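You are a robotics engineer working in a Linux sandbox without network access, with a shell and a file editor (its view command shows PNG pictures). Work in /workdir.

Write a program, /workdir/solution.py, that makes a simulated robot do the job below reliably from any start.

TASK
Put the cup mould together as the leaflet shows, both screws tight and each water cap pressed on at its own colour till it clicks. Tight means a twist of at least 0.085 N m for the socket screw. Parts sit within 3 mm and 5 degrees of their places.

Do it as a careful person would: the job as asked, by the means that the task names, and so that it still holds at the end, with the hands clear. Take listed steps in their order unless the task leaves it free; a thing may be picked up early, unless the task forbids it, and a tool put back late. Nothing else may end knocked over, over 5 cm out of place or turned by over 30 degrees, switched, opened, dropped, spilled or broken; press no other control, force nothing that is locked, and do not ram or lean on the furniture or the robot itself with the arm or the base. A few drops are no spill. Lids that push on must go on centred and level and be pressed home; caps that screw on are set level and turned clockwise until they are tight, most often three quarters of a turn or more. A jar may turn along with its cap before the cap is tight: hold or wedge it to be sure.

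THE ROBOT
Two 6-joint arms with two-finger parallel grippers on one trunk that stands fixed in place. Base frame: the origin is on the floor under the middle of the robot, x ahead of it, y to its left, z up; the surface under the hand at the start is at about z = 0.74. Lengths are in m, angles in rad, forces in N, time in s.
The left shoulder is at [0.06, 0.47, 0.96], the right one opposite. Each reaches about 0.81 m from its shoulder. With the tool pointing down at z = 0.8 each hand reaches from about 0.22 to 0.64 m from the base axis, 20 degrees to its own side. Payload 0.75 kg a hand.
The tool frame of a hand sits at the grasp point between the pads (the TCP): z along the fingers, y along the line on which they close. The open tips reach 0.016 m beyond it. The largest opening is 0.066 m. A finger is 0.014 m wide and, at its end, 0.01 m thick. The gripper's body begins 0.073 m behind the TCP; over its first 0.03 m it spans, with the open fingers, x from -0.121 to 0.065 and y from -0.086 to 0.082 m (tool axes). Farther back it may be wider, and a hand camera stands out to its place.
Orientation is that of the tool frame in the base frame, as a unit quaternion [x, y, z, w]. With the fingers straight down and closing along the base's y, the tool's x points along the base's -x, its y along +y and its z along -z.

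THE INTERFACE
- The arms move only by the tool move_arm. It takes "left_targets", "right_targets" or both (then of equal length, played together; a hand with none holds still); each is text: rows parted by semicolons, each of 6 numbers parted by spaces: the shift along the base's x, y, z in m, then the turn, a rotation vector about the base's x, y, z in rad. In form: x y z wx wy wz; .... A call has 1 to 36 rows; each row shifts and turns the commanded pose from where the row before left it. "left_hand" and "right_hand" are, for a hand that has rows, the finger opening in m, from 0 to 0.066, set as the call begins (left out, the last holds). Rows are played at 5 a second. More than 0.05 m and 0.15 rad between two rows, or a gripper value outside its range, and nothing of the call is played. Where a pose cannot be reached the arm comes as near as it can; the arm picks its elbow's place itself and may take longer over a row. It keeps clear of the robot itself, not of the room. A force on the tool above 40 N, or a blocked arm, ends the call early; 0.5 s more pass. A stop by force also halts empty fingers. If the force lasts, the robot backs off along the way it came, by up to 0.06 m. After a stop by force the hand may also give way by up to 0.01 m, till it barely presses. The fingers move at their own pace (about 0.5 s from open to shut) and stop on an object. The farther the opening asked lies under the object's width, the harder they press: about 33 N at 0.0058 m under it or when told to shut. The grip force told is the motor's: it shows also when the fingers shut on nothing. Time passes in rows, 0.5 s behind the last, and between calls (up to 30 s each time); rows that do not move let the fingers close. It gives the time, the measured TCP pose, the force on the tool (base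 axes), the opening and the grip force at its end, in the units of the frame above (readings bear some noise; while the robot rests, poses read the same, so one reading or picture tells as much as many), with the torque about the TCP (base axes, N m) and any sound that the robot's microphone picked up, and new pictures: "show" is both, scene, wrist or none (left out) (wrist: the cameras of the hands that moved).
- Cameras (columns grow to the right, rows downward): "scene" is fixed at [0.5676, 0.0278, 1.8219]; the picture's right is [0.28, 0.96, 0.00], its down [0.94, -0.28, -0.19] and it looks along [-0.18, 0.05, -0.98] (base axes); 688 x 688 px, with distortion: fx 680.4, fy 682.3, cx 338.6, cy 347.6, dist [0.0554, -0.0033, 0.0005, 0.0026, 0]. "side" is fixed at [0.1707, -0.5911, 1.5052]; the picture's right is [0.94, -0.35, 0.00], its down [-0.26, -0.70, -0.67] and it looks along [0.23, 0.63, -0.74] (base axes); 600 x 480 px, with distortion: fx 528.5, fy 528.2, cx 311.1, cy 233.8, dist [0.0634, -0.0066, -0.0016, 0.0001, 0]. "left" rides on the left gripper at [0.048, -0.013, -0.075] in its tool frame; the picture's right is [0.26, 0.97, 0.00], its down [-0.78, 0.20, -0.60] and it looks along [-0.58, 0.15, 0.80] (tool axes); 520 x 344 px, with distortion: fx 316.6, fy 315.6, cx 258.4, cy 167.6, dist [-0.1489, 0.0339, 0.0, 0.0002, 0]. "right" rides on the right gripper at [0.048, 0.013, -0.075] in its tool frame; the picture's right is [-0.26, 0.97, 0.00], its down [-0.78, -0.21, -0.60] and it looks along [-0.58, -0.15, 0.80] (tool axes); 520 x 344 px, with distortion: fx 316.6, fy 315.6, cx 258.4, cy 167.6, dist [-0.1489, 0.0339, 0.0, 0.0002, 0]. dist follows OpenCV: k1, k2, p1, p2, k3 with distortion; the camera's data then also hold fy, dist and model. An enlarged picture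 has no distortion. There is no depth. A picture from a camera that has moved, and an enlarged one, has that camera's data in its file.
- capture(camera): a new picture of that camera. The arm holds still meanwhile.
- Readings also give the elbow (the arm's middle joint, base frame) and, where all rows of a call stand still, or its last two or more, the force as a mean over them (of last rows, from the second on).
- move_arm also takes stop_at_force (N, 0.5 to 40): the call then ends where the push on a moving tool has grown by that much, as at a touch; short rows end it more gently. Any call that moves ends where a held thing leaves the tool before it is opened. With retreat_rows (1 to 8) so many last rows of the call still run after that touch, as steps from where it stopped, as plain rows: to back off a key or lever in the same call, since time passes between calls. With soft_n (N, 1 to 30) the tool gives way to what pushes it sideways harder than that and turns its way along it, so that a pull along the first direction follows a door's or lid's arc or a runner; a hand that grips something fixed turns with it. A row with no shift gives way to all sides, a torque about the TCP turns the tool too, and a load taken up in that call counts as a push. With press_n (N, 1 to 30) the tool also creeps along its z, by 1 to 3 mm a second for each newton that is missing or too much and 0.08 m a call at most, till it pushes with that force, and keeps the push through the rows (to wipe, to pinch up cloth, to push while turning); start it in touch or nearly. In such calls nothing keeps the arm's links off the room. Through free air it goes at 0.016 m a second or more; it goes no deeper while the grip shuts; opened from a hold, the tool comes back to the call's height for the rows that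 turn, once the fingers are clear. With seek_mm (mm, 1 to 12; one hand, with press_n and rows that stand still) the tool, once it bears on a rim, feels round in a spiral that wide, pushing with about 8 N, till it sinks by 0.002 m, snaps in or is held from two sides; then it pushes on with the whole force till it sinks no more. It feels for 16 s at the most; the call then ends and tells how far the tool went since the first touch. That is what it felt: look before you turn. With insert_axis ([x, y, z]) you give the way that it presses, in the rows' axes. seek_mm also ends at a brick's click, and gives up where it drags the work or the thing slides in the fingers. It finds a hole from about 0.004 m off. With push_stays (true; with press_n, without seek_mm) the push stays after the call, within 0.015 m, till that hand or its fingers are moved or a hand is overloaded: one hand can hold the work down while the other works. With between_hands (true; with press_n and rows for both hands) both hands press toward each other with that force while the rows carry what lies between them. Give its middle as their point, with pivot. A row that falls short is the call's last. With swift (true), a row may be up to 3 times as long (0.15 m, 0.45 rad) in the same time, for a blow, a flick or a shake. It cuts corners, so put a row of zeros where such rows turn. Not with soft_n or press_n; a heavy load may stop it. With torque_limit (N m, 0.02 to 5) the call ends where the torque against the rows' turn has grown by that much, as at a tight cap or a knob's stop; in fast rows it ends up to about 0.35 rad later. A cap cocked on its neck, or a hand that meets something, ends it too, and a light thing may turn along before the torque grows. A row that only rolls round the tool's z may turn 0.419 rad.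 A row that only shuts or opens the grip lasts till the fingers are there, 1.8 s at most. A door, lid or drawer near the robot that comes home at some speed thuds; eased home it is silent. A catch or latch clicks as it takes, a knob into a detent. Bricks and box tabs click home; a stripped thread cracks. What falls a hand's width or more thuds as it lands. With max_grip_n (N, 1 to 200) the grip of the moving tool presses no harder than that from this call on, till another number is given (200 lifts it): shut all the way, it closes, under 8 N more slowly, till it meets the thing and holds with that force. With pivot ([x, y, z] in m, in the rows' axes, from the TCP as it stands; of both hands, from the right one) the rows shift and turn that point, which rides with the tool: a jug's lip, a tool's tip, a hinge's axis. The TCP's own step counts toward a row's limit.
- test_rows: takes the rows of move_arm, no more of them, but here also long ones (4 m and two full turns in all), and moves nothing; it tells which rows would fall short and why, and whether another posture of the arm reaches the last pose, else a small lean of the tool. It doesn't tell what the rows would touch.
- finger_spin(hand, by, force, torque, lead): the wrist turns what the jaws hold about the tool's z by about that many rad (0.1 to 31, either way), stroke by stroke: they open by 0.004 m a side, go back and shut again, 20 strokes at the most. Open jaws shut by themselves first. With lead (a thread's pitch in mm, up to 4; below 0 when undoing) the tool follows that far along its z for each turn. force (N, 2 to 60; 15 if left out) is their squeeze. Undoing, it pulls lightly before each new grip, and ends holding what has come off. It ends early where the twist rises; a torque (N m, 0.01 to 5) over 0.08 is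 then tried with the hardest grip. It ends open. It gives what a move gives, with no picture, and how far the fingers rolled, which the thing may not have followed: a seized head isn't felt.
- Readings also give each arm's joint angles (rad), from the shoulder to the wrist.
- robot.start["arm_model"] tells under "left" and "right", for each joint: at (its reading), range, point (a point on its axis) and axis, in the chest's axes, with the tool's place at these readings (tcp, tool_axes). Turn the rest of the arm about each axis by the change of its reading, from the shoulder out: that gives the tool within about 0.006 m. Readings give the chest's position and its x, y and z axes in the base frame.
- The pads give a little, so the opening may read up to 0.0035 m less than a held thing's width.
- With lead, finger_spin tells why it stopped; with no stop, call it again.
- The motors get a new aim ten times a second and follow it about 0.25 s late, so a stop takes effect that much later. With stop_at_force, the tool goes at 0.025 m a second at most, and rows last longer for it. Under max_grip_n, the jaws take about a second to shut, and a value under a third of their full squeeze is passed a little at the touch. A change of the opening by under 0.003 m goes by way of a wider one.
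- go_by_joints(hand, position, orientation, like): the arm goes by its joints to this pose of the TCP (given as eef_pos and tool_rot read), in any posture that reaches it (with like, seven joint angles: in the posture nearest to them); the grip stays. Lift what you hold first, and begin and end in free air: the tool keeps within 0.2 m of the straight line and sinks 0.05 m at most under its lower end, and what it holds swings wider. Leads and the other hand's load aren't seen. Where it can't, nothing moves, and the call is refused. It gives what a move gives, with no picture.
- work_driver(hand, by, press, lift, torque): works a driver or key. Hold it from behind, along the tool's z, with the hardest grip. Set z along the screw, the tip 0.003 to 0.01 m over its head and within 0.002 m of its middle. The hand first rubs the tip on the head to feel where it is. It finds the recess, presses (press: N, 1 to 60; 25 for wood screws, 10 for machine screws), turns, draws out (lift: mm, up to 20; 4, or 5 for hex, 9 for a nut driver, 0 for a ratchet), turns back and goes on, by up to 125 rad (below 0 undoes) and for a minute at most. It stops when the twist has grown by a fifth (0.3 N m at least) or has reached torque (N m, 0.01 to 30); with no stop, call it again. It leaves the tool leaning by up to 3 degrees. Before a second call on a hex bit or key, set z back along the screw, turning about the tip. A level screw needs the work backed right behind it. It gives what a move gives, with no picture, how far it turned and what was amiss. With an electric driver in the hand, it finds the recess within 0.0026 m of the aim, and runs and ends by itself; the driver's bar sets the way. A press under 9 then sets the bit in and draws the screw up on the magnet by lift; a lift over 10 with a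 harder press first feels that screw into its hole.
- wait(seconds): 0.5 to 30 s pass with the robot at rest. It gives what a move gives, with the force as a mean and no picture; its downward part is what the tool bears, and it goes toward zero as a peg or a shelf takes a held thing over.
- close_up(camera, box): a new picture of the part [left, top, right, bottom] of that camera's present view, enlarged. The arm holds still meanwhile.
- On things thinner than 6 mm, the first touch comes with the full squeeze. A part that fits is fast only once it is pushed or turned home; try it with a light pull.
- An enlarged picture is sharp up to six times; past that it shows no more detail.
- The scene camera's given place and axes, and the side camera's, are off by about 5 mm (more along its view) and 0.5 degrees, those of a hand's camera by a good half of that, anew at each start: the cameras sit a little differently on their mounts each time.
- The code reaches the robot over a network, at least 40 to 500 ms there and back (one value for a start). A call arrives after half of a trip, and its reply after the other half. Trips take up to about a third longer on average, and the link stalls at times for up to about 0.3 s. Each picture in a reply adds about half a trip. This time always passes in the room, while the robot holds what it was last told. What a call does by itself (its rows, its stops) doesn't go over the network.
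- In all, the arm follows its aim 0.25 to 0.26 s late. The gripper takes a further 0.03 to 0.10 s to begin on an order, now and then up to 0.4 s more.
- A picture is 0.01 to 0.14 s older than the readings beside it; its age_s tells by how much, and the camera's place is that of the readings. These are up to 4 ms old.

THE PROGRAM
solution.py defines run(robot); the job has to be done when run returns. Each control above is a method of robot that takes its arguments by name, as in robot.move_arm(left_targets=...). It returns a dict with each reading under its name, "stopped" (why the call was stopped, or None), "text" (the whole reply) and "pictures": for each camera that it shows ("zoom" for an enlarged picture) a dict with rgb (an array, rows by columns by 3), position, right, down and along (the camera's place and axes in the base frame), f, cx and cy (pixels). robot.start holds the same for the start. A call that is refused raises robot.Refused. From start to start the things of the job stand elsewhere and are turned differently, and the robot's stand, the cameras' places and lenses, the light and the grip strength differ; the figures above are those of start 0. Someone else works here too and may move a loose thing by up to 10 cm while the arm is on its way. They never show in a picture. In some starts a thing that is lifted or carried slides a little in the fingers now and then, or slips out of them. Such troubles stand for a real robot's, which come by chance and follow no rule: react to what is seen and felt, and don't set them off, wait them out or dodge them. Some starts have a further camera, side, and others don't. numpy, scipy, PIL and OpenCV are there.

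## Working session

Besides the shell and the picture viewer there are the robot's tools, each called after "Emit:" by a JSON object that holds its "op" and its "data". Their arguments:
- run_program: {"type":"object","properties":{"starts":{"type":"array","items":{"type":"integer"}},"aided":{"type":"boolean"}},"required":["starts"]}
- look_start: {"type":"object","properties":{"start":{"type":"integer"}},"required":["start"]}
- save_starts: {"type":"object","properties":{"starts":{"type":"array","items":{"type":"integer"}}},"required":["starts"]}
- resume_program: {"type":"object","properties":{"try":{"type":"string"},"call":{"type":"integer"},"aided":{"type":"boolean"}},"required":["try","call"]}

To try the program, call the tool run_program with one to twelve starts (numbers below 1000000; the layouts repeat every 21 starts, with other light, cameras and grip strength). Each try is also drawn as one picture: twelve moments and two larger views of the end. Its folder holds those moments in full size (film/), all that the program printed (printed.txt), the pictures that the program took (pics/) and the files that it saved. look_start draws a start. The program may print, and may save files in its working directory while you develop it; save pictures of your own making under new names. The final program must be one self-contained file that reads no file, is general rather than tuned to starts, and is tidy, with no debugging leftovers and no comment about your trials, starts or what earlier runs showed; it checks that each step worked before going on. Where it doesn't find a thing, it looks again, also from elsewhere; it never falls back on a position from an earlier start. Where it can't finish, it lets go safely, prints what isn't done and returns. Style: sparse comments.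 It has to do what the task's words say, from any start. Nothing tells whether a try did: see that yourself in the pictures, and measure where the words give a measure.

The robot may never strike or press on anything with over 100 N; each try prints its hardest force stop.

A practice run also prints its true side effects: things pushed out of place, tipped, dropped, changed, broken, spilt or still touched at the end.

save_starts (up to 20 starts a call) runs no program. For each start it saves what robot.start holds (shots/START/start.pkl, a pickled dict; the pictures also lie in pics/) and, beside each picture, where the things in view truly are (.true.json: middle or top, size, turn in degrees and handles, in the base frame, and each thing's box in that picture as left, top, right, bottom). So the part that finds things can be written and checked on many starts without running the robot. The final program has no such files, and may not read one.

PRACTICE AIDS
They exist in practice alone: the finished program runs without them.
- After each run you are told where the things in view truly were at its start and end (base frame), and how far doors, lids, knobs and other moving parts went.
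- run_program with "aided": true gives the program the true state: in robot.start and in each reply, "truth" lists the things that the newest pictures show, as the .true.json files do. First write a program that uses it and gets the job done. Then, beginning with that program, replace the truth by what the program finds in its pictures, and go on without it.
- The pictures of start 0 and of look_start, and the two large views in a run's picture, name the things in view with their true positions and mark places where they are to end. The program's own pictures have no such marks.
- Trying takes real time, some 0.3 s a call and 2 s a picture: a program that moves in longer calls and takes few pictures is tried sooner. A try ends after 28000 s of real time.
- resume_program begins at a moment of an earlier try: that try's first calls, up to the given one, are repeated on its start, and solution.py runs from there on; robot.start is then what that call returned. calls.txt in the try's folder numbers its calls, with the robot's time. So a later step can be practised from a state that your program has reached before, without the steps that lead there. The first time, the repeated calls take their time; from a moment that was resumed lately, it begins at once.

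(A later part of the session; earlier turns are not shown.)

View /workdir/my/z.png

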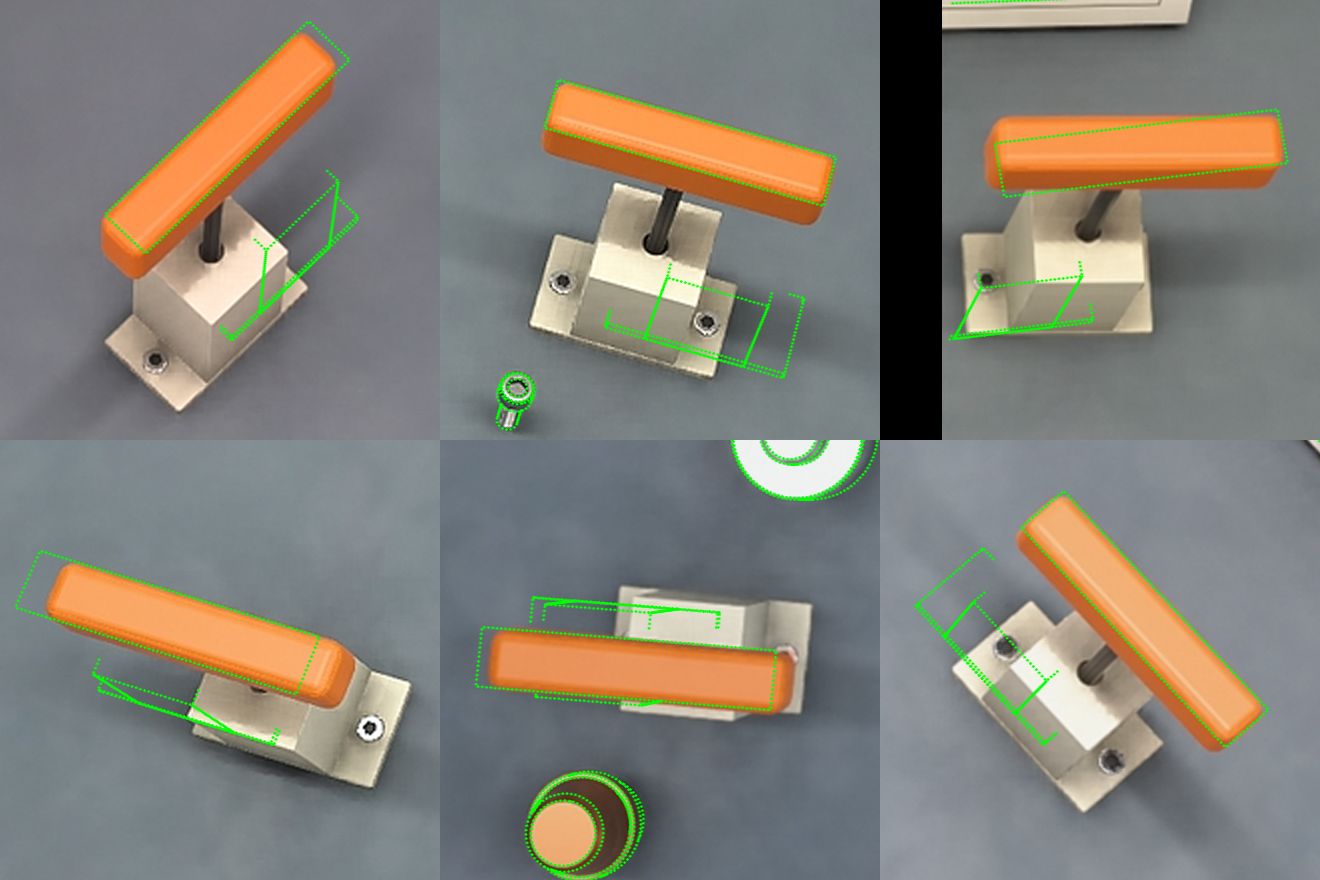

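```bash
cd /workdir && ls -la . src dev my runs
```

```text
.:
total 48
drwxr-xr-x  9 agent agent 4096 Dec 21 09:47 .
drwxr-xr-x 22 root  root  4096 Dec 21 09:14 ..
drwxr-xr-x  2 agent agent 4096 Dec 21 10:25 dev
drwxr-xr-x  2 agent agent 4096 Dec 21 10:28 my
drwxr-xr-x  2 agent agent 4096 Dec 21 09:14 pics
drwxr-xr-x 14 agent agent 4096 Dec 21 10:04 runs
drwxr-xr-x 22 agent agent 4096 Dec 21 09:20 shots
-rw-r--r--  1 agent agent 7117 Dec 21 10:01 solution.py
drwxr-xr-x  2 agent agent 4096 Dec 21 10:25 src
drwxr-xr-x  3 agent agent 4096 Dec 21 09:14 start0

dev:
total 108
drwxr-xr-x 2 agent agent 4096 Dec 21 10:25 .
drwxr-xr-x 9 agent agent 4096 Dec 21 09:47 ..
-rw-r--r-- 1 agent agent  782 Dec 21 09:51 f1.py
-rw-r--r-- 1 agent agent  594 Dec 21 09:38 g1.py
-rw-r--r-- 1 agent agent 3216 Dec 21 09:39 g2.py
-rw-r--r-- 1 agent agent 1920 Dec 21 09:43 g3.py
-rw-r--r-- 1 agent agent 1142 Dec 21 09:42 g4.py
-rw-r--r-- 1 agent agent 1675 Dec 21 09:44 g5.py
-rw-r--r-- 1 agent agent 1302 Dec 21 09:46 g6.py
-rw-r--r-- 1 agent agent  935 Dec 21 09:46 g7.py
-rw-r--r-- 1 agent agent 6116 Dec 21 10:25 geo.py
-rw-r--r-- 1 agent agent  519 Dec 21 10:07 h1.py
-rw-r--r-- 1 agent agent 2073 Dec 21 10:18 h10.py
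-rw-r--r-- 1 agent agent  701 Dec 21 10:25 h11.py
-rw-r--r-- 1 agent agent  430 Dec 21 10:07 h2.py
-rw-r--r-- 1 agent agent 1703 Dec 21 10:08 h3.py
-rw-r--r-- 1 agent agent 1124 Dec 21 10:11 h4.py
-rw-r--r-- 1 agent agent  492 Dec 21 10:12 h5.py
-rw-r--r-- 1 agent agent  990 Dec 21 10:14 h6.py
-rw-r--r-- 1 agent agent  496 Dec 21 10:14 h7.py
-rw-r--r-- 1 agent agent 1570 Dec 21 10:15 h8.py
-rw-r--r-- 1 agent agent 1451 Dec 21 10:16 h9.py
-rw-r--r-- 1 agent agent  148 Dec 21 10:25 head.py
-rw-r--r-- 1 agent agent 1020 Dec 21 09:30 kin0.py
-rw-r--r-- 1 agent agent 1707 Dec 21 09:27 meas.py
-rw-r--r-- 1 agent agent  800 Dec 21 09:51 plot.py

my:
total 200836
drwxr-xr-x 2 agent agent      4096 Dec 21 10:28 .
drwxr-xr-x 9 agent agent      4096 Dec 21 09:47 ..
-rw-r--r-- 1 agent agent   1639742 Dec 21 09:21 fix.png
-rw-r--r-- 1 agent agent   2673778 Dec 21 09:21 leaf.png
-rw-r--r-- 1 agent agent 185040003 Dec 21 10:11 obs.pkl
-rw-r--r-- 1 agent agent      5940 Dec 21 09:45 pnp9.pkl
-rw-r--r-- 1 agent agent      5974 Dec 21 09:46 pnp9b.pkl
-rw-r--r-- 1 agent agent   2727066 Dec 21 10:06 r.png
-rw-r--r-- 1 agent agent   3650846 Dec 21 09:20 sc0.png
-rw-r--r-- 1 agent agent   3723988 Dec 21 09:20 sc12.png
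-rw-r--r-- 1 agent agent   1281033 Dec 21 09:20 sc18.png
-rw-r--r-- 1 agent agent   3711784 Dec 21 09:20 sc6.png
-rw-r--r-- 1 agent agent      3670 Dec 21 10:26 w21.pkl
-rw-r--r-- 1 agent agent      3670 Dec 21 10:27 w23.pkl
-rw-r--r-- 1 agent agent      3670 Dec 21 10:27 w26.pkl
-rw-r--r-- 1 agent agent      3670 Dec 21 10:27 w29.pkl
-rw-r--r-- 1 agent agent      3670 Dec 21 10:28 w31.pkl
-rw-r--r-- 1 agent agent      3670 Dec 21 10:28 w33.pkl
-rw-r--r-- 1 agent agent   1141880 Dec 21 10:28 z.png

runs:
total 56
drwxr-xr-x 14 agent agent 4096 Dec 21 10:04 .
drwxr-xr-x  9 agent agent 4096 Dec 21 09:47 ..
drwxr-xr-x  4 agent agent 4096 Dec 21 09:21 002_start4
drwxr-xr-x  4 agent agent 4096 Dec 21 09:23 003_start12
drwxr-xr-x  4 agent agent 4096 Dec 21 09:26 004_start9
drwxr-xr-x  4 agent agent 4096 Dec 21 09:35 005_start9
drwxr-xr-x  4 agent agent 4096 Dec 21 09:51 006_start9
drwxr-xr-x  4 agent agent 4096 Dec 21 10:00 007_start9
drwxr-xr-x  4 agent agent 4096 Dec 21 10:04 008_start21
drwxr-xr-x  4 agent agent 4096 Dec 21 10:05 008_start23
drwxr-xr-x  4 agent agent 4096 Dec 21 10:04 008_start26
drwxr-xr-x  4 agent agent 4096 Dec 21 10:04 008_start29
drwxr-xr-x  4 agent agent 4096 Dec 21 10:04 008_start31
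drwxr-xr-x  4 agent agent 4096 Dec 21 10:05 008_start33

src:
total 60
drwxr-xr-x 2 agent agent 4096 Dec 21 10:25 .
drwxr-xr-x 9 agent agent 4096 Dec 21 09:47 ..
-rw-r--r-- 1 agent agent 1604 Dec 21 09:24 exp_common.py
-rw-r--r-- 1 agent agent 1864 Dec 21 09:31 exp_common2.py
-rw-r--r-- 1 agent agent 5352 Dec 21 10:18 find.py
-rw-r--r-- 1 agent agent 2490 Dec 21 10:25 kin.py
-rw-r--r-- 1 agent agent 3138 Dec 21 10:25 parts.py
-rw-r--r-- 1 agent agent 6095 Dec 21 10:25 shapes.py
-rw-r--r-- 1 agent agent 8072 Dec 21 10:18 vision.py
-rw-r--r-- 1 agent agent 9661 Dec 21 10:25 world.py
```

```bash
cd /workdir && cat dev/head.py src/kin.py src/shapes.py src/parts.py
```

```text
from itertools import combinations

import cv2
import numpy as np
from scipy.spatial import ConvexHull
from scipy.spatial.transform import Rotation

UP = np.array([0.0, 0.0, 1.0])
SHOULDER = {"left": np.array([0.06, 0.47, 0.96]), "right": np.array([0.06, -0.47, 0.96])}
JOINT_SIGN = {"left": np.array([-1, 1, 1, -1, 1, -1]), "right": np.ones(6)}
ELBOW = np.array([0.05955, 0.0, 0.3])
FOREARM, HAND = 0.3, 0.1997


def rot(v):
    return Rotation.from_rotvec(np.asarray(v, float)).as_matrix()


def rotvec(R):
    return Rotation.from_matrix(R).as_rotvec()


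def rz(a):
    c, s = np.cos(a), np.sin(a)
    return np.array([[c, -s, 0], [s, c, 0], [0, 0, 1.0]])


def ry(a):
    c, s = np.cos(a), np.sin(a)
    return np.array([[c, 0, s], [0, 1.0, 0], [-s, 0, c]])


def pose(R=np.eye(3), p=(0, 0, 0)):
    T = np.eye(4)
    T[:3, :3], T[:3, 3] = R, p
    return T


def inv(T):
    return pose(T[:3, :3].T, -T[:3, :3].T @ T[:3, 3])


def apply(T, X):
    return np.asarray(X) @ T[:3, :3].T + T[:3, 3]


def wrap(a):
    return (a + np.pi) % (2 * np.pi) - np.pi


def chain(side, q):
    """Tool pose, and a point on and the direction of each joint axis."""
    p, R = SHOULDER[side], np.eye(3)
    points, axes = [], []
    links = (None, ELBOW, FOREARM * UP, None, None, HAND * UP)
    for j, link in enumerate(links):
        pitch = j in (1, 2, 4)
        points.append(p)
        axes.append(R[:, 1 if pitch else 2])
        R = R @ (ry if pitch else rz)(q[j])
        if link is not None:
            p = p + R @ link
    return pose(R, p), np.array(points), np.array(axes)


def fk(side, q):
    return chain(side, q)[0]


def jacobian(side, q):
    T, points, axes = chain(side, q)
    return np.vstack([np.cross(axes, T[:3, 3] - points).T, axes.T])


def stretch(side, T):
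    return np.linalg.norm(T[:3, 3] - HAND * T[:3, 2] - SHOULDER[side])


def ik(side, T):
    w = T[:3, 3] - HAND * T[:3, 2] - SHOULDER[side]
    upper, bend = np.linalg.norm(ELBOW), np.arctan2(ELBOW[0], ELBOW[2])
    c = (w @ w - upper ** 2 - FOREARM ** 2) / (2 * upper * FOREARM)
    e = np.arccos(np.clip(c, -1, 1))
    q0 = np.arctan2(w[1], w[0])
    q1 = np.arctan2(np.hypot(w[0], w[1]), w[2]) - np.arctan2(FOREARM * np.sin(e), upper + FOREARM * np.cos(e)) - bend
    q2 = e + bend
    M = (rz(q0) @ ry(q1 + q2)).T @ T[:3, :3]
    return np.array([q0, q1, q2, np.arctan2(M[1, 2], M[0, 2]), np.arccos(np.clip(M[2, 2], -1, 1)),
                     np.arctan2(M[2, 1], -M[2, 0])])


def tool_rot(heading, lean=0.0):
    """Fingers down, the hand camera looking toward heading, the fingers leaning out that way."""
    return rz(heading) @ ry(np.pi - lean)


MM = 0.001
TABLE = 0.74


def circle(r, z, step, centre=(0, 0)):
    a = np.linspace(0, 2 * np.pi, max(12, int(2 * np.pi * r / step)), endpoint=False)
    c, s = np.cos(a), np.sin(a)
    return np.c_[centre[0] + r * c, centre[1] + r * s, z + 0 * a, -s, c, 0 * a]


def segment(a, b, step):
    a, b = np.asarray(a, float), np.asarray(b, float)
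    length = np.linalg.norm(b - a)
    n = max(1, int(length / step))
    t = (np.arange(n) + 0.5)[:, None] / n
    return np.c_[a + t * (b - a), np.tile((b - a) / length, (n, 1))]


class Turned:
    """A body of revolution: its profile as (radius, height) in mm, and circles drawn on it."""

    def __init__(self, profile, marks=(), at=(0, 0, 0)):
        self.profile = np.array(profile, float) * MM
        self.marks = np.array(marks, float).reshape(-1, 2) * MM
        self.at = np.array(at, float) * MM
        r, z = self.profile[:, 0].max(), self.profile[:, 1]
        self.lo, self.hi = self.at + [-r, -r, z.min()], self.at + [r, r, z.max()]
        self.skin = np.vstack([circle(r, z, 0.006)[:, :3] for r, z in self.profile]) + self.at
        a, b = self.profile[:-1], self.profile[1:]
        d = (b - a) / np.linalg.norm(b - a, axis=1)[:, None]
        inward = 0.12 * MM * np.c_[-d[:, 1], d[:, 0]]
        self.walls = a + inward + 0.12 * MM * d, b + inward - 0.12 * MM * d

    def curves(self, eye, step):
        eye = eye - self.at
        rims = np.vstack([self.profile[:-1], self.marks])
        out = [circle(r, z, step) for r, z in rims if r > 0]
        rho, phi = np.hypot(eye[0], eye[1]), np.arctan2(eye[1], eye[0])
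        for (r0, z0), (r1, z1) in zip(self.profile[:-1], self.profile[1:]):
            if z1 - z0 < 2.5 * MM:
                continue
            c = (r0 + (r1 - r0) * (eye[2] - z0) / (z1 - z0)) / (rho + 1e-9)
            for a in (phi + np.arccos(c), phi - np.arccos(c)) if abs(c) < 1 else ():
                u = np.array([np.cos(a), np.sin(a), 0])
                out.append(segment(r0 * u + z0 * UP, r1 * u + z1 * UP, step))
        return [c + np.r_[self.at, 0, 0, 0] for c in out]

    def gap(self, P):
        """About how far the points lie outside it, hollows and undercuts counted as filled."""
        P = P - self.at
        r, z = np.hypot(P[..., :1], P[..., 1:2]), P[..., 2:]
        steps = self.profile[self.profile[:, 0] > 0]
        return np.maximum(np.maximum(r - steps[:, 0], z - steps[:, 1]).min(-1), steps[0, 1] - P[..., 2])

    def hides(self, P, eye):
        P, D = P - self.at, eye - P
        a, b = self.walls
        dz = np.where(np.abs(D[:, 2:]) < 1e-9, 1e-9, D[:, 2:])
        t0, t1 = (a[:, 1] - P[:, 2:]) / dz, (b[:, 1] - a[:, 1]) / dz
        x0, y0 = P[:, :1] + t0 * D[:, :1], P[:, 1:2] + t0 * D[:, 1:2]
        x1, y1, dr = t1 * D[:, :1], t1 * D[:, 1:2], b[:, 0] - a[:, 0]
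        A = x1 * x1 + y1 * y1 - dr * dr + 1e-18
        B = x0 * x1 + y0 * y1 - a[:, 0] * dr
        disc = B * B - A * (x0 * x0 + y0 * y0 - a[:, 0] ** 2)
        hit = np.zeros(len(P), bool)
        for sign in (1, -1):
            s = (-B + sign * np.sqrt(np.abs(disc))) / A
            t = t0 + s * t1
            hit |= ((disc > 0) & (s >= 0) & (s <= 1) & (t > 0) & (t < 1)).any(1)
        return hit


class Hull:
    """A convex body given by its corners in mm, with the edges that show and upright holes (x, y, diameter)."""

    def __init__(self, corners, lines=(), holes=(), marks=(), rounded=False):
        corners = np.array(corners, float) * MM
        self.planes = np.unique(ConvexHull(corners).equations.round(9), axis=0)
        self.lo, self.hi = corners.min(0), corners.max(0)
        self.skin = np.vstack([segment(a, b, 0.006)[:, :3] for a, b in combinations(corners[:8], 2)])
        self.lines = np.array(lines, float).reshape(-1, 2, 3) * MM
        self.holes = np.array(holes, float).reshape(-1, 3) * MM
        self.marks = np.array(marks, float).reshape(-1, 3) * MM
        self.rounded = rounded

    def curves(self, eye, step):
        lines = self.lines
        if self.rounded:
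            faces = np.abs(lines.mean(1) @ self.planes[:, :3].T + self.planes[:, 3]) < 1e-7
            front = self.planes @ np.r_[eye, 1] > 0
            lines = lines[(faces & front).any(1) & (faces & ~front).any(1)]
        out = [segment(a, b, step) for a, b in lines]
        return out + [circle(d / 2, self.hi[2], step, (x, y)) for x, y, d in np.vstack([self.holes, self.marks])]

    def gap(self, P):
        return (P @ self.planes[:, :3].T + self.planes[:, 3]).max(-1)

    def hides(self, P, eye):
        D = eye - P
        depth, rate = P @ self.planes[:, :3].T + self.planes[:, 3] + 0.15 * MM, D @ self.planes[:, :3].T
        t = -depth / np.where(np.abs(rate) < 1e-12, 1e-12, rate)
        t0 = np.maximum(np.where(rate < 0, t, 0).max(1), 0)
        t1 = np.minimum(np.where(rate >= 0, t, 1).min(1), 1)
        hit = t0 < t1
        A, B = (P + t0[:, None] * D)[:, :2], (P + t1[:, None] * D)[:, :2]
        for x, y, d in self.holes:
            hit &= np.maximum(np.hypot(*(A - (x, y)).T), np.hypot(*(B - (x, y)).T)) > d / 2 + 0.15 * MM
        return hit


def frame(length, width, z, at=(0, 0)):
    return [(at[0] + sx * length / 2, at[1] + sy * width / 2, z) for sx, sy in ((1, 1), (-1, 1), (-1, -1), (1, -1))]


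def sides(corners):
    return [(corners[i - 1], corners[i]) for i in range(4)]


def slab(length, width, z0, z1, holes=(), marks=(), at=(0, 0), foot=True):
    top, bottom = frame(length, width, z1, at), frame(length, width, z0, at)
    return Hull(top + bottom, sides(top) + (sides(bottom) + list(zip(top, bottom)) if foot else []), holes, marks)


def bevelled(length, width, z0, z1, bevel, marks=()):
    """A slab with rounded edges, which show only where they bound it."""
    rims = [frame(length - 2 * b, width - 2 * b, z)
            for b, z in ((bevel, z0), (0, z0 + bevel), (0, z1 - bevel), (bevel, z1))]
    return Hull(sum(rims, []), sum(map(sides, rims), []), (), marks, rounded=True)


def pair(x, y, d):
    return [(x, y, d), (-x, -y, d)]


def solid(*profile):
    return [(0, profile[0][1]), *profile, (0, profile[-1][1])]
SCREW_HOLE = (57, 17)
NIPPLE = (112, -36)
SHEET = [(-210, 0, 10), (210, 0, 10), (210, 145, 267), (-210, 145, 267)]
SHAPES = {
    "core": [Turned(solid((10.8, 0), (12, 1.2), (12, 20), (15, 20), (15, 30), (14, 30), (10.8, 52), (9, 54)))],
    "ring": [Turned([(16.5, 0), (17.9, 0), (19, 1.1), (19, 8.9), (17.9, 10), (16.5, 10), (15.4, 8.9), (15.4, 1.1),
                     (16.5, 0)])],
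    "pillar": [Turned(solid((4.5, 0), (6, 1.5), (6, 68), (4.5, 70)))],
    "insert": [Turned(solid((17.7, 0), (19, 1.3), (19, 27.3), (18.5, 27.8), (9, 27.8), (9, 38), (7.5, 40)))],
    "screw": [Turned(solid((2.3, 0), (3, 0.7), (3, 18), (5, 18), (5, 23.5), (4.5, 24)), [(2.8, 24)])],
    "bush": [Turned(solid((4.9, 0), (6, 1.1), (6, 13.5), (12, 13.5), (12, 24.3), (10.8, 25.5)), [(2.9, 25.5)])],
    "collar": [Turned([(13.6, 0), (22.8, 0), (24, 1.2), (24, 10.8), (22.8, 12), (13.6, 12), (12.4, 10.8), (12.4, 1.2),
                       (13.6, 0)])],
    **dict.fromkeys(("red cap", "blue cap"), [Turned(solid((10.9, 0), (10.9, 17.5), (9.5, 17.5), (9.5, 23.6), (6.5, 27)))]),
    "stripper": [slab(170, 52, 0, 10, pair(72, 0, 13.5) + pair(30, 0, 39.6))],
    "cavity": [slab(170, 52, 0, 28, pair(72, 0, 12.9) + pair(30, 0, 38.4) + pair(*SCREW_HOLE, 5.8))],
    "runner": [slab(170, 52, 0, 14, pair(72, 0, 12.8) + pair(30, 0, 19.3) + pair(*SCREW_HOLE, 6.7) + [(0, 0, 12.4)])],
    "base": [slab(180, 64, 12, 32, pair(72, 0, 12.4) + pair(30, 0, 24.4), foot=False),
             bevelled(269.6, 115.8, 0, 12.15, 1.1, [(s * NIPPLE[0], NIPPLE[1], 33.9) for s in (1, -1)]),
             *[Turned(solid((4.45, 12), (4.45, 27), (3.4, 28)), at=(s * NIPPLE[0], NIPPLE[1], 0)) for s in (1, -1)],
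             *[Turned(solid((4.55, 13.9), (2, 14)), at=(s * x, y, 0)) for s in (1, -1)
               for x, y in ((120, 44), (60, -47))]],
    "rack": [slab(230, 28, 2.5, 26, [(-100, 0, 13.8), (-55, 0, 13.8), (-10, 0, 13.6), (35, 0, 7.2), (75, 0, 7.2)],
                  foot=False), slab(254, 28, 0, 2.5, foot=False)],
    "key": [slab(80, 16, 0, 100, foot=False), slab(30, 26, 0, 42, at=(-21, 0)), slab(54, 26, 0, 3, at=(-21, 0))],
    "leaflet": [Hull(SHEET + [(x, 150, 0) for x, _, _ in SHEET[:2]] + [(x, -4, 0) for x, _, _ in SHEET[:2]],
                     sides(SHEET))],
}


def fingers(opening, margin=0.0):
    """Both fingers in the tool frame; with a margin they only serve to hide things."""
    out = []
    for s in (1, -1):
        def rim(x0, x1, y0, y1, z):
            corners = ((x1 + margin, y0 - margin), (x0 - margin, y0 - margin), (x0 - margin, y1 + margin),
                       (x1 + margin, y1 + margin))
            return [np.array((x, s * (opening / MM / 2 + y), z)) for x, y in corners]
        tip, mid = rim(-0.9, 9.1, 0, 1.3, 15.3 + margin), rim(-19, 19.6, 4.7, 24.7, -38)
        lines = [(a, a + (b - a) * k) for a, b, k in zip(tip, mid, (0.8, 1, 0.1, 0.6))] + [tip[:2]]
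        out.append(Hull(tip + mid, lines))
        if margin:
            out.append(Hull(mid + rim(-25, 26, 5.5, 24, -44) + rim(-28, 29, 6, 24, -50) + rim(-28, 29, 6, 24, -58)
                            + rim(-22, 22, 6, 26, -75)))
    return out
```

```bash
cd /workdir && cat src/vision.py src/find.py
```

```text
class View:
    """A picture with its lens; T is the camera's pose in the base frame."""

    def __init__(self, picture):
        self.rgb = picture["rgb"]
        self.h, self.w = self.rgb.shape[:2]
        self.light = cv2.GaussianBlur(self.rgb.astype(np.float32) ** 2 / 256, (0, 0), 0.6)
        self.img = np.sqrt(np.sqrt(self.light) + 0.5) * 64
        self.f = np.array([picture["f"], picture.get("fy", picture["f"])])
        self.c = np.array([picture["cx"], picture["cy"]])
        self.dist = picture.get("dist", np.zeros(5))
        axes = np.c_[picture["right"], picture["down"], picture["along"]]
        self.T = pose(Rotation.from_matrix(axes).as_matrix(), picture["position"])
        self.cache = {}
        self.white = np.ones(3)

    def pixels(self, X):
        """Pixels of points given in the camera's own frame."""
        xy = X[..., :2] / np.maximum(X[..., 2:], 1e-4)
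        x, y = xy[..., :1], xy[..., 1:]
        r2 = np.minimum(x * x + y * y, 2.0)
        k1, k2, p1, p2 = self.dist[:4]
        shear = np.concatenate([2 * p1 * x * y + p2 * (r2 + 2 * x * x), p1 * (r2 + 2 * y * y) + 2 * p2 * x * y], -1)
        return (xy * (1 + k1 * r2 + k2 * r2 * r2) + shear) * self.f + self.c

    def project(self, X):
        return self.pixels(apply(inv(self.T), X))

    def within(self, uv, margin=3):
        return ((uv > margin) & (uv < (self.w - 1 - margin, self.h - 1 - margin))).all(-1)

    def sample(self, uv, img=None):
        uv = uv.astype(np.float32)
        return cv2.remap(self.img if img is None else img, uv[..., 0], uv[..., 1], cv2.INTER_LINEAR,
                         borderMode=cv2.BORDER_REPLICATE)

    def ridges(self, slack):
        """Per edge direction, how clear an edge lies within about slack pixels."""
        if slack not in self.cache:
            self.cache[slack] = ridge_maps(self.img, slack)
        return self.cache[slack]


def ridge_maps(img, slack):
    gx, gy = cv2.Sobel(img, -1, 1, 0) / 8, cv2.Sobel(img, -1, 0, 1) / 8
    xx, xy, yy = (gx * gx).sum(2), (gx * gy).sum(2), (gy * gy).sum(2)
    disc = cv2.getStructuringElement(cv2.MORPH_ELLIPSE, (2 * (slack // 2) + 1,) * 2)
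    maps = []
    for a in np.arange(8) * np.pi / 8:
        c, s = np.float32(np.cos(a)), np.float32(np.sin(a))
        across = np.maximum(xx * c * c + 2 * xy * c * s + yy * s * s, 0)
        g = np.maximum(np.sqrt(across) - 2 * np.sqrt(np.maximum(xx + yy - across, 0)) - 0.7, 0)
        maps.append(cv2.GaussianBlur(cv2.dilate(g / (g + 4), disc), (0, 0), 0.3 + 0.4 * slack))
    return np.array(maps)


def direction_bins(n):
    return np.round(np.arctan2(n[..., 1], n[..., 0]) * 8 / np.pi).astype(int) % 8


def hidden(X, eye, bodies):
    """Which of the points X the bodies, (solids, pose) pairs, hide from the eye."""
    out = np.zeros(len(X), bool)
    D = eye - X
    for solids, T in bodies:
        back = inv(T)
        for s in solids:
            C = apply(T, (s.lo + s.hi) / 2) - X
            t = np.clip((C * D).sum(1) / (D * D).sum(1), 0, 1)
            near = ~out & (((C - t[:, None] * D) ** 2).sum(1) < ((s.hi - s.lo) ** 2).sum() / 4)
            if near.any():
                out[near] = s.hides(apply(back, X[near]), apply(back, eye))
    return out


def outline(view, solids, T, others=(), spacing=4.0, margin=3):
    """Points and directions, in the body's own frame, of the edges that the camera sees."""
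    eye = view.T[:3, 3]
    own = apply(inv(T), eye)
    E = np.vstack([c for s in solids
                   for c in s.curves(own, spacing * np.linalg.norm(own - (s.lo + s.hi) / 2) / view.f[0])])
    X = apply(T, E[:, :3])
    seen = view.within(view.project(X), margin) & (apply(inv(view.T), X)[:, 2] > 0.01)
    seen[seen] = ~hidden(X[seen], eye, [(solids, T), *others])
    return E[seen]


def pixels_and_normals(view, E, T):
    C = inv(view.T) @ T
    uv = view.pixels(apply(C, E[:, :3]))
    d = view.pixels(apply(C, E[:, :3] + 1e-4 * E[:, 3:])) - uv
    d /= np.linalg.norm(d, axis=1)[:, None] + 1e-12
    return uv, np.c_[-d[:, 1], d[:, 0]]


def nearest_edges(view, uv, n, reach):
    """Signed distance to the likeliest edge from each point, and how clear that edge is (0 to 1)."""
    s = np.arange(-2 * reach - 2, 2 * reach + 3) / 2
    line = uv[:, None] + s[None, :, None] * n[:, None]
    t = 1.5 * np.c_[n[:, 1], -n[:, 0]][:, None]
    left, middle, right = (view.sample(line + k * t, view.light) for k in (-1, 0, 1))
    mean = (left + middle + right) / 3
    across = np.linalg.norm(mean[:, 2:] - mean[:, :-2], axis=2)
    g = np.maximum(across - np.linalg.norm(right - left, axis=2)[:, 1:-1] / 3, 0)
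    s, peak = s[2:-2], g[:, 1:-1]
    contrast = peak * 16 / (mean[:, 2:-2].mean(2) + 1) ** 0.75
    clear = contrast / (contrast + 8)
    merit = np.where((peak >= g[:, :-2]) & (peak > g[:, 2:]) & (contrast > 2), clear, 0)
    merit = merit * np.exp(-(s / (0.8 * reach)) ** 2)
    i, k = np.arange(len(uv)), merit.argmax(1)
    a, b, c = g[i, k], g[i, k + 1], g[i, k + 2]
    fine = np.clip(0.5 * (a - c) / np.minimum(a - 2 * b + c, -1e-6), -0.5, 0.5)
    return s[k] + fine / 2, np.where(merit[i, k] > 0, clear[i, k], 0)


def shift_scores(view, E, T, shifts, slack):
    """How well the outline lies on edges for each of the shifts (base axes)."""
    bins = direction_bins(pixels_and_normals(view, E, T)[1])
    X, maps = apply(inv(view.T) @ T, E[:, :3]), view.ridges(slack)
    scores = []
    for part in np.array_split(shifts @ view.T[:3, :3], 1 + len(shifts) * len(E) // 300000):
        uv = view.pixels((X + part[:, None]).astype(np.float32))
        u, v = np.clip(uv + 0.5, 0, (view.w - 1, view.h - 1)).astype(int).transpose(2, 0, 1)
        scores.append((maps[bins, v, u] * view.within(uv, 0)).mean(1))
    return np.concatenate(scores)


def grid(*axes):
    """All combinations of offsets; each axis is (direction, half range, step)."""
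    values = [np.arange(-int(half / step), int(half / step) + 1) * step for _, half, step in axes]
    return np.stack(np.meshgrid(*values), -1).reshape(-1, len(axes)) @ np.array([a[0] for a in axes])


def motion(x, pivot):
    R = rot(x[3:])
    return pose(R, pivot + x[:3] - R @ pivot)


def scene_outline(view, bodies, fixed, spacing):
    """The seen edges of all bodies, in the base frame."""
    out = [np.zeros((0, 6))]
    for i, (solids, T) in enumerate(bodies):
        E = outline(view, solids, T, [*bodies[:i], *bodies[i + 1:], *fixed], spacing)
        out.append(np.c_[apply(T, E[:, :3]), E[:, 3:] @ T[:3, :3].T])
    return np.vstack(out)


def align(view, bodies, fixed, pivot, spread, reaches=(6, 4, 3, 2, 2), start=np.zeros(6), spacing=3.0):
    """Moves the bodies as one till their edges lie on the picture's.

    spread is the prior: six deviations (shift, turn about the pivot), or a matrix whose columns are
    the likely errors. Gives the motion, the share of edges found, and the motion's covariance."""
    B = np.diag(spread) if np.ndim(spread) == 1 else spread
    u = np.linalg.lstsq(B, start, rcond=None)[0]
    share, H, E = 0.0, np.eye(B.shape[1]), None
    for k, reach in enumerate(reaches):
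        D = motion(B @ u, pivot)
        if E is None or k == len(reaches) - 2:
            E = scene_outline(view, [(s, D @ T) for s, T in bodies], fixed, spacing)
            E = np.c_[apply(inv(D), E[:, :3]), E[:, 3:] @ D[:3, :3]]
        if len(E) < 8:
            break
        uv, n = pixels_and_normals(view, E, D)
        d, w = nearest_edges(view, uv, n, reach)
        X, eps = apply(D, E[:, :3]), 1e-5
        slope = np.stack([((view.project(X + e * eps) - uv) * n).sum(1) / eps for e in np.eye(3)], 1)
        J = np.c_[slope, np.cross(X - apply(D, pivot), slope)] @ B
        step = np.zeros_like(u)
        for _ in range(5):
            weight = w / (1 + ((d - J @ step) / (0.1 + reach / 4)) ** 2)
            H = (J.T * weight) @ J + np.eye(len(u))
            step = np.linalg.solve(H, J.T @ (weight * d) - u)
        u = u + step
        share = np.mean((w > 0.25) & (np.abs(d - J @ step) < 0.9))
    return motion(B @ u, pivot), share, B @ np.linalg.inv(H) @ B.T




AREA = np.array([(0.16, -0.66), (0.84, 0.68)])
X, Y = np.eye(3)[:2]


def plan_view(view, height, step):
    """Where a grid of points at this height over the table lies in the picture, and the grid's x and y."""
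    x, y = (np.arange(a, b, step) for a, b in AREA.T)
    return view.project(np.stack([*np.meshgrid(x, y), np.full((len(y), len(x)), TABLE + height)], -1)), x, y


def best_places(maps, x, y, points, channels, count):
    """Slides and turns a flat pattern over the maps; channels(yaw) tells which map each of its points reads."""
    step = x[1] - x[0]
    pad = int(np.abs(points[:, :2]).max() * 1.5 / step)
    maps = np.pad(maps, ((0, 0), (pad, pad), (pad, pad)))
    best, yaw = np.zeros((2, len(y), len(x)), np.float32)
    for a in np.radians(np.arange(-90, 90, 3)):
        score = np.zeros_like(best)
        for (i, j, _), k in zip(np.round(points @ rz(a).T / step).astype(int) + pad, channels(a)):
            score += maps[k, j:j + len(y), i:i + len(x)]
        yaw[score > best] = a
        best = np.maximum(best, score)
    out = []
    for _ in range(count):
        j, i = np.unravel_index(best.argmax(), best.shape)
        out.append(pose(rz(yaw[j, i]), (x[i], y[j], TABLE)))
        cv2.circle(best, (int(i), int(j)), int(0.025 / step), 0, -1)
    return out


def flat_search(view, solid, count):
    """Likely poses, but for half a turn, of a flat-topped body on the table."""
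    uv, x, y = plan_view(view, solid.hi[2], 0.002)
    E = np.vstack(solid.curves(UP, 0.006))
    E = E[E[:, 2] > solid.hi[2] - 1e-6]
    maps = ridge_maps(view.sample(uv), 2) * view.within(uv)
    return best_places(maps, x, y, E[:, :3], lambda a: direction_bins(E[:, 3:] @ rz(a + np.pi / 2).T), count)


def table_colour(view):
    uv = plan_view(view, 0, 0.01)[0][:, 12:50]
    seen = view.within(uv)
    return np.median(view.sample(uv, view.rgb)[seen] if seen.any() else view.rgb.reshape(-1, 3), 0) + 1.0


def tint(view, uv):
    """How much warmer (red over blue) and redder (red over green) than the table the picture is there."""
    r, g, b = np.moveaxis((view.sample(uv, view.rgb) + 1.0) / view.white, -1, 0)
    return (r - b) / (r + b), (r - g) / (r + g)


def find_key(view):
    handle = SHAPES["key"][0]
    uv, x, y = plan_view(view, handle.hi[2] - 0.004, 0.002)
    warm, red = tint(view, uv)
    orange = (warm > 0.3) & (warm > 1.3 * red) & (red > 0.1) & view.within(uv)
    inside = grid((X, 0.037, 0.004), (Y, 0.005, 0.005))
    around = np.vstack([grid((X, 0.037, 0.004)) + s * 0.018 * Y for s in (1, -1)])
    maps = np.array([orange, -0.5 * orange], np.float32)
    return best_places(maps, x, y, np.vstack([inside, around]), lambda a: [0] * len(inside) + [1] * len(around), 1)[0]


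def find_leaflet(view, base):
    """The sheet stands behind the mould, and is brighter than what lies around it."""
    sheet = SHAPES["leaflet"][0]
    E = np.vstack(sheet.curves(UP, 0.02))
    inward = np.cross(np.cross(*sheet.lines[:2, 1] - sheet.lines[:2, 0]), E[:, 3:])
    inward /= np.linalg.norm(inward, axis=1)[:, None]
    grey = np.log(view.rgb.mean(2, dtype=np.float32) + 10)
    shifts = grid((base[:3, 0], 0.16, 0.004), (base[:3, 1], 0.12, 0.004))
    best = (-np.inf, None)
    for a in np.radians(np.arange(-30, 31, 2)):
        T = base @ pose(rz(a), 0.27 * Y)
        inner, outer = (view.project((apply(T, E[:, :3] + k * inward) + shifts[:, None]).astype(np.float32))
                        for k in (0.003, -0.015))
        score = (np.minimum(view.sample(inner, grey) - view.sample(outer, grey), 0.4) * view.within(outer)).sum(1)
        best = max(best, (score.max(), pose(p=shifts[score.argmax()]) @ T), key=lambda b: b[0])
    return best[1]


def clearest(views, point):
    """The view in which the point lies farthest from the border."""
    def room(view):
        uv = view.project(point)
        return min(*uv, *((view.w, view.h) - uv))
    return max(views, key=room)


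def pixel_size(view, point):
    return np.linalg.norm(view.T[:3, 3] - point) / view.f[0]


def match(view, solids, T, others):
    """How well a body's edges show (0 to 1), how much of it is in sight, and its tint."""
    spacing = min(4.0, 0.003 / pixel_size(view, T[:3, 3]))
    E = outline(view, solids, T, others, spacing)
    if len(E) < 8:
        return 0.0, 0.0, (0.0, 0.0)
    sight = len(E) / len(outline(view, solids, T, (), spacing, -1e4))
    colour = [float(c.mean()) for c in tint(view, pixels_and_normals(view, E, T)[0][None])]
    return float(shift_scores(view, E, T, np.zeros((1, 3)), 2)[0]), sight, colour


def cell_search(view, solids, T, half):
    """The best place for the body within half of T on its plane, and its score."""
    size = pixel_size(view, T[:3, 3])
    E = outline(view, solids, T, (), max(4.0, np.linalg.norm(solids[0].hi - solids[0].lo) / size / 12), -1e4)
    shifts = grid((X, half + size, 3 * size), (Y, half + size, 3 * size))
    scores = shift_scores(view, E, T, shifts, 4)
    return scores.max(), pose(p=shifts[scores.argmax()]) @ T


def slide(view, solids, T, others, reach=5):
    """The pose on its plane in which the body fits the picture best."""
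    turn = 1e-6 if isinstance(solids[0], Turned) and T[2, 2] > 0.9 else 0.05
    spread = [0.004, 0.004, 1e-6, 1e-6, 1e-6, turn]
    return align(view, [(solids, T)], others, T[:3, 3], spread, (reach, 4, 3, 2, 2))[0] @ T
```

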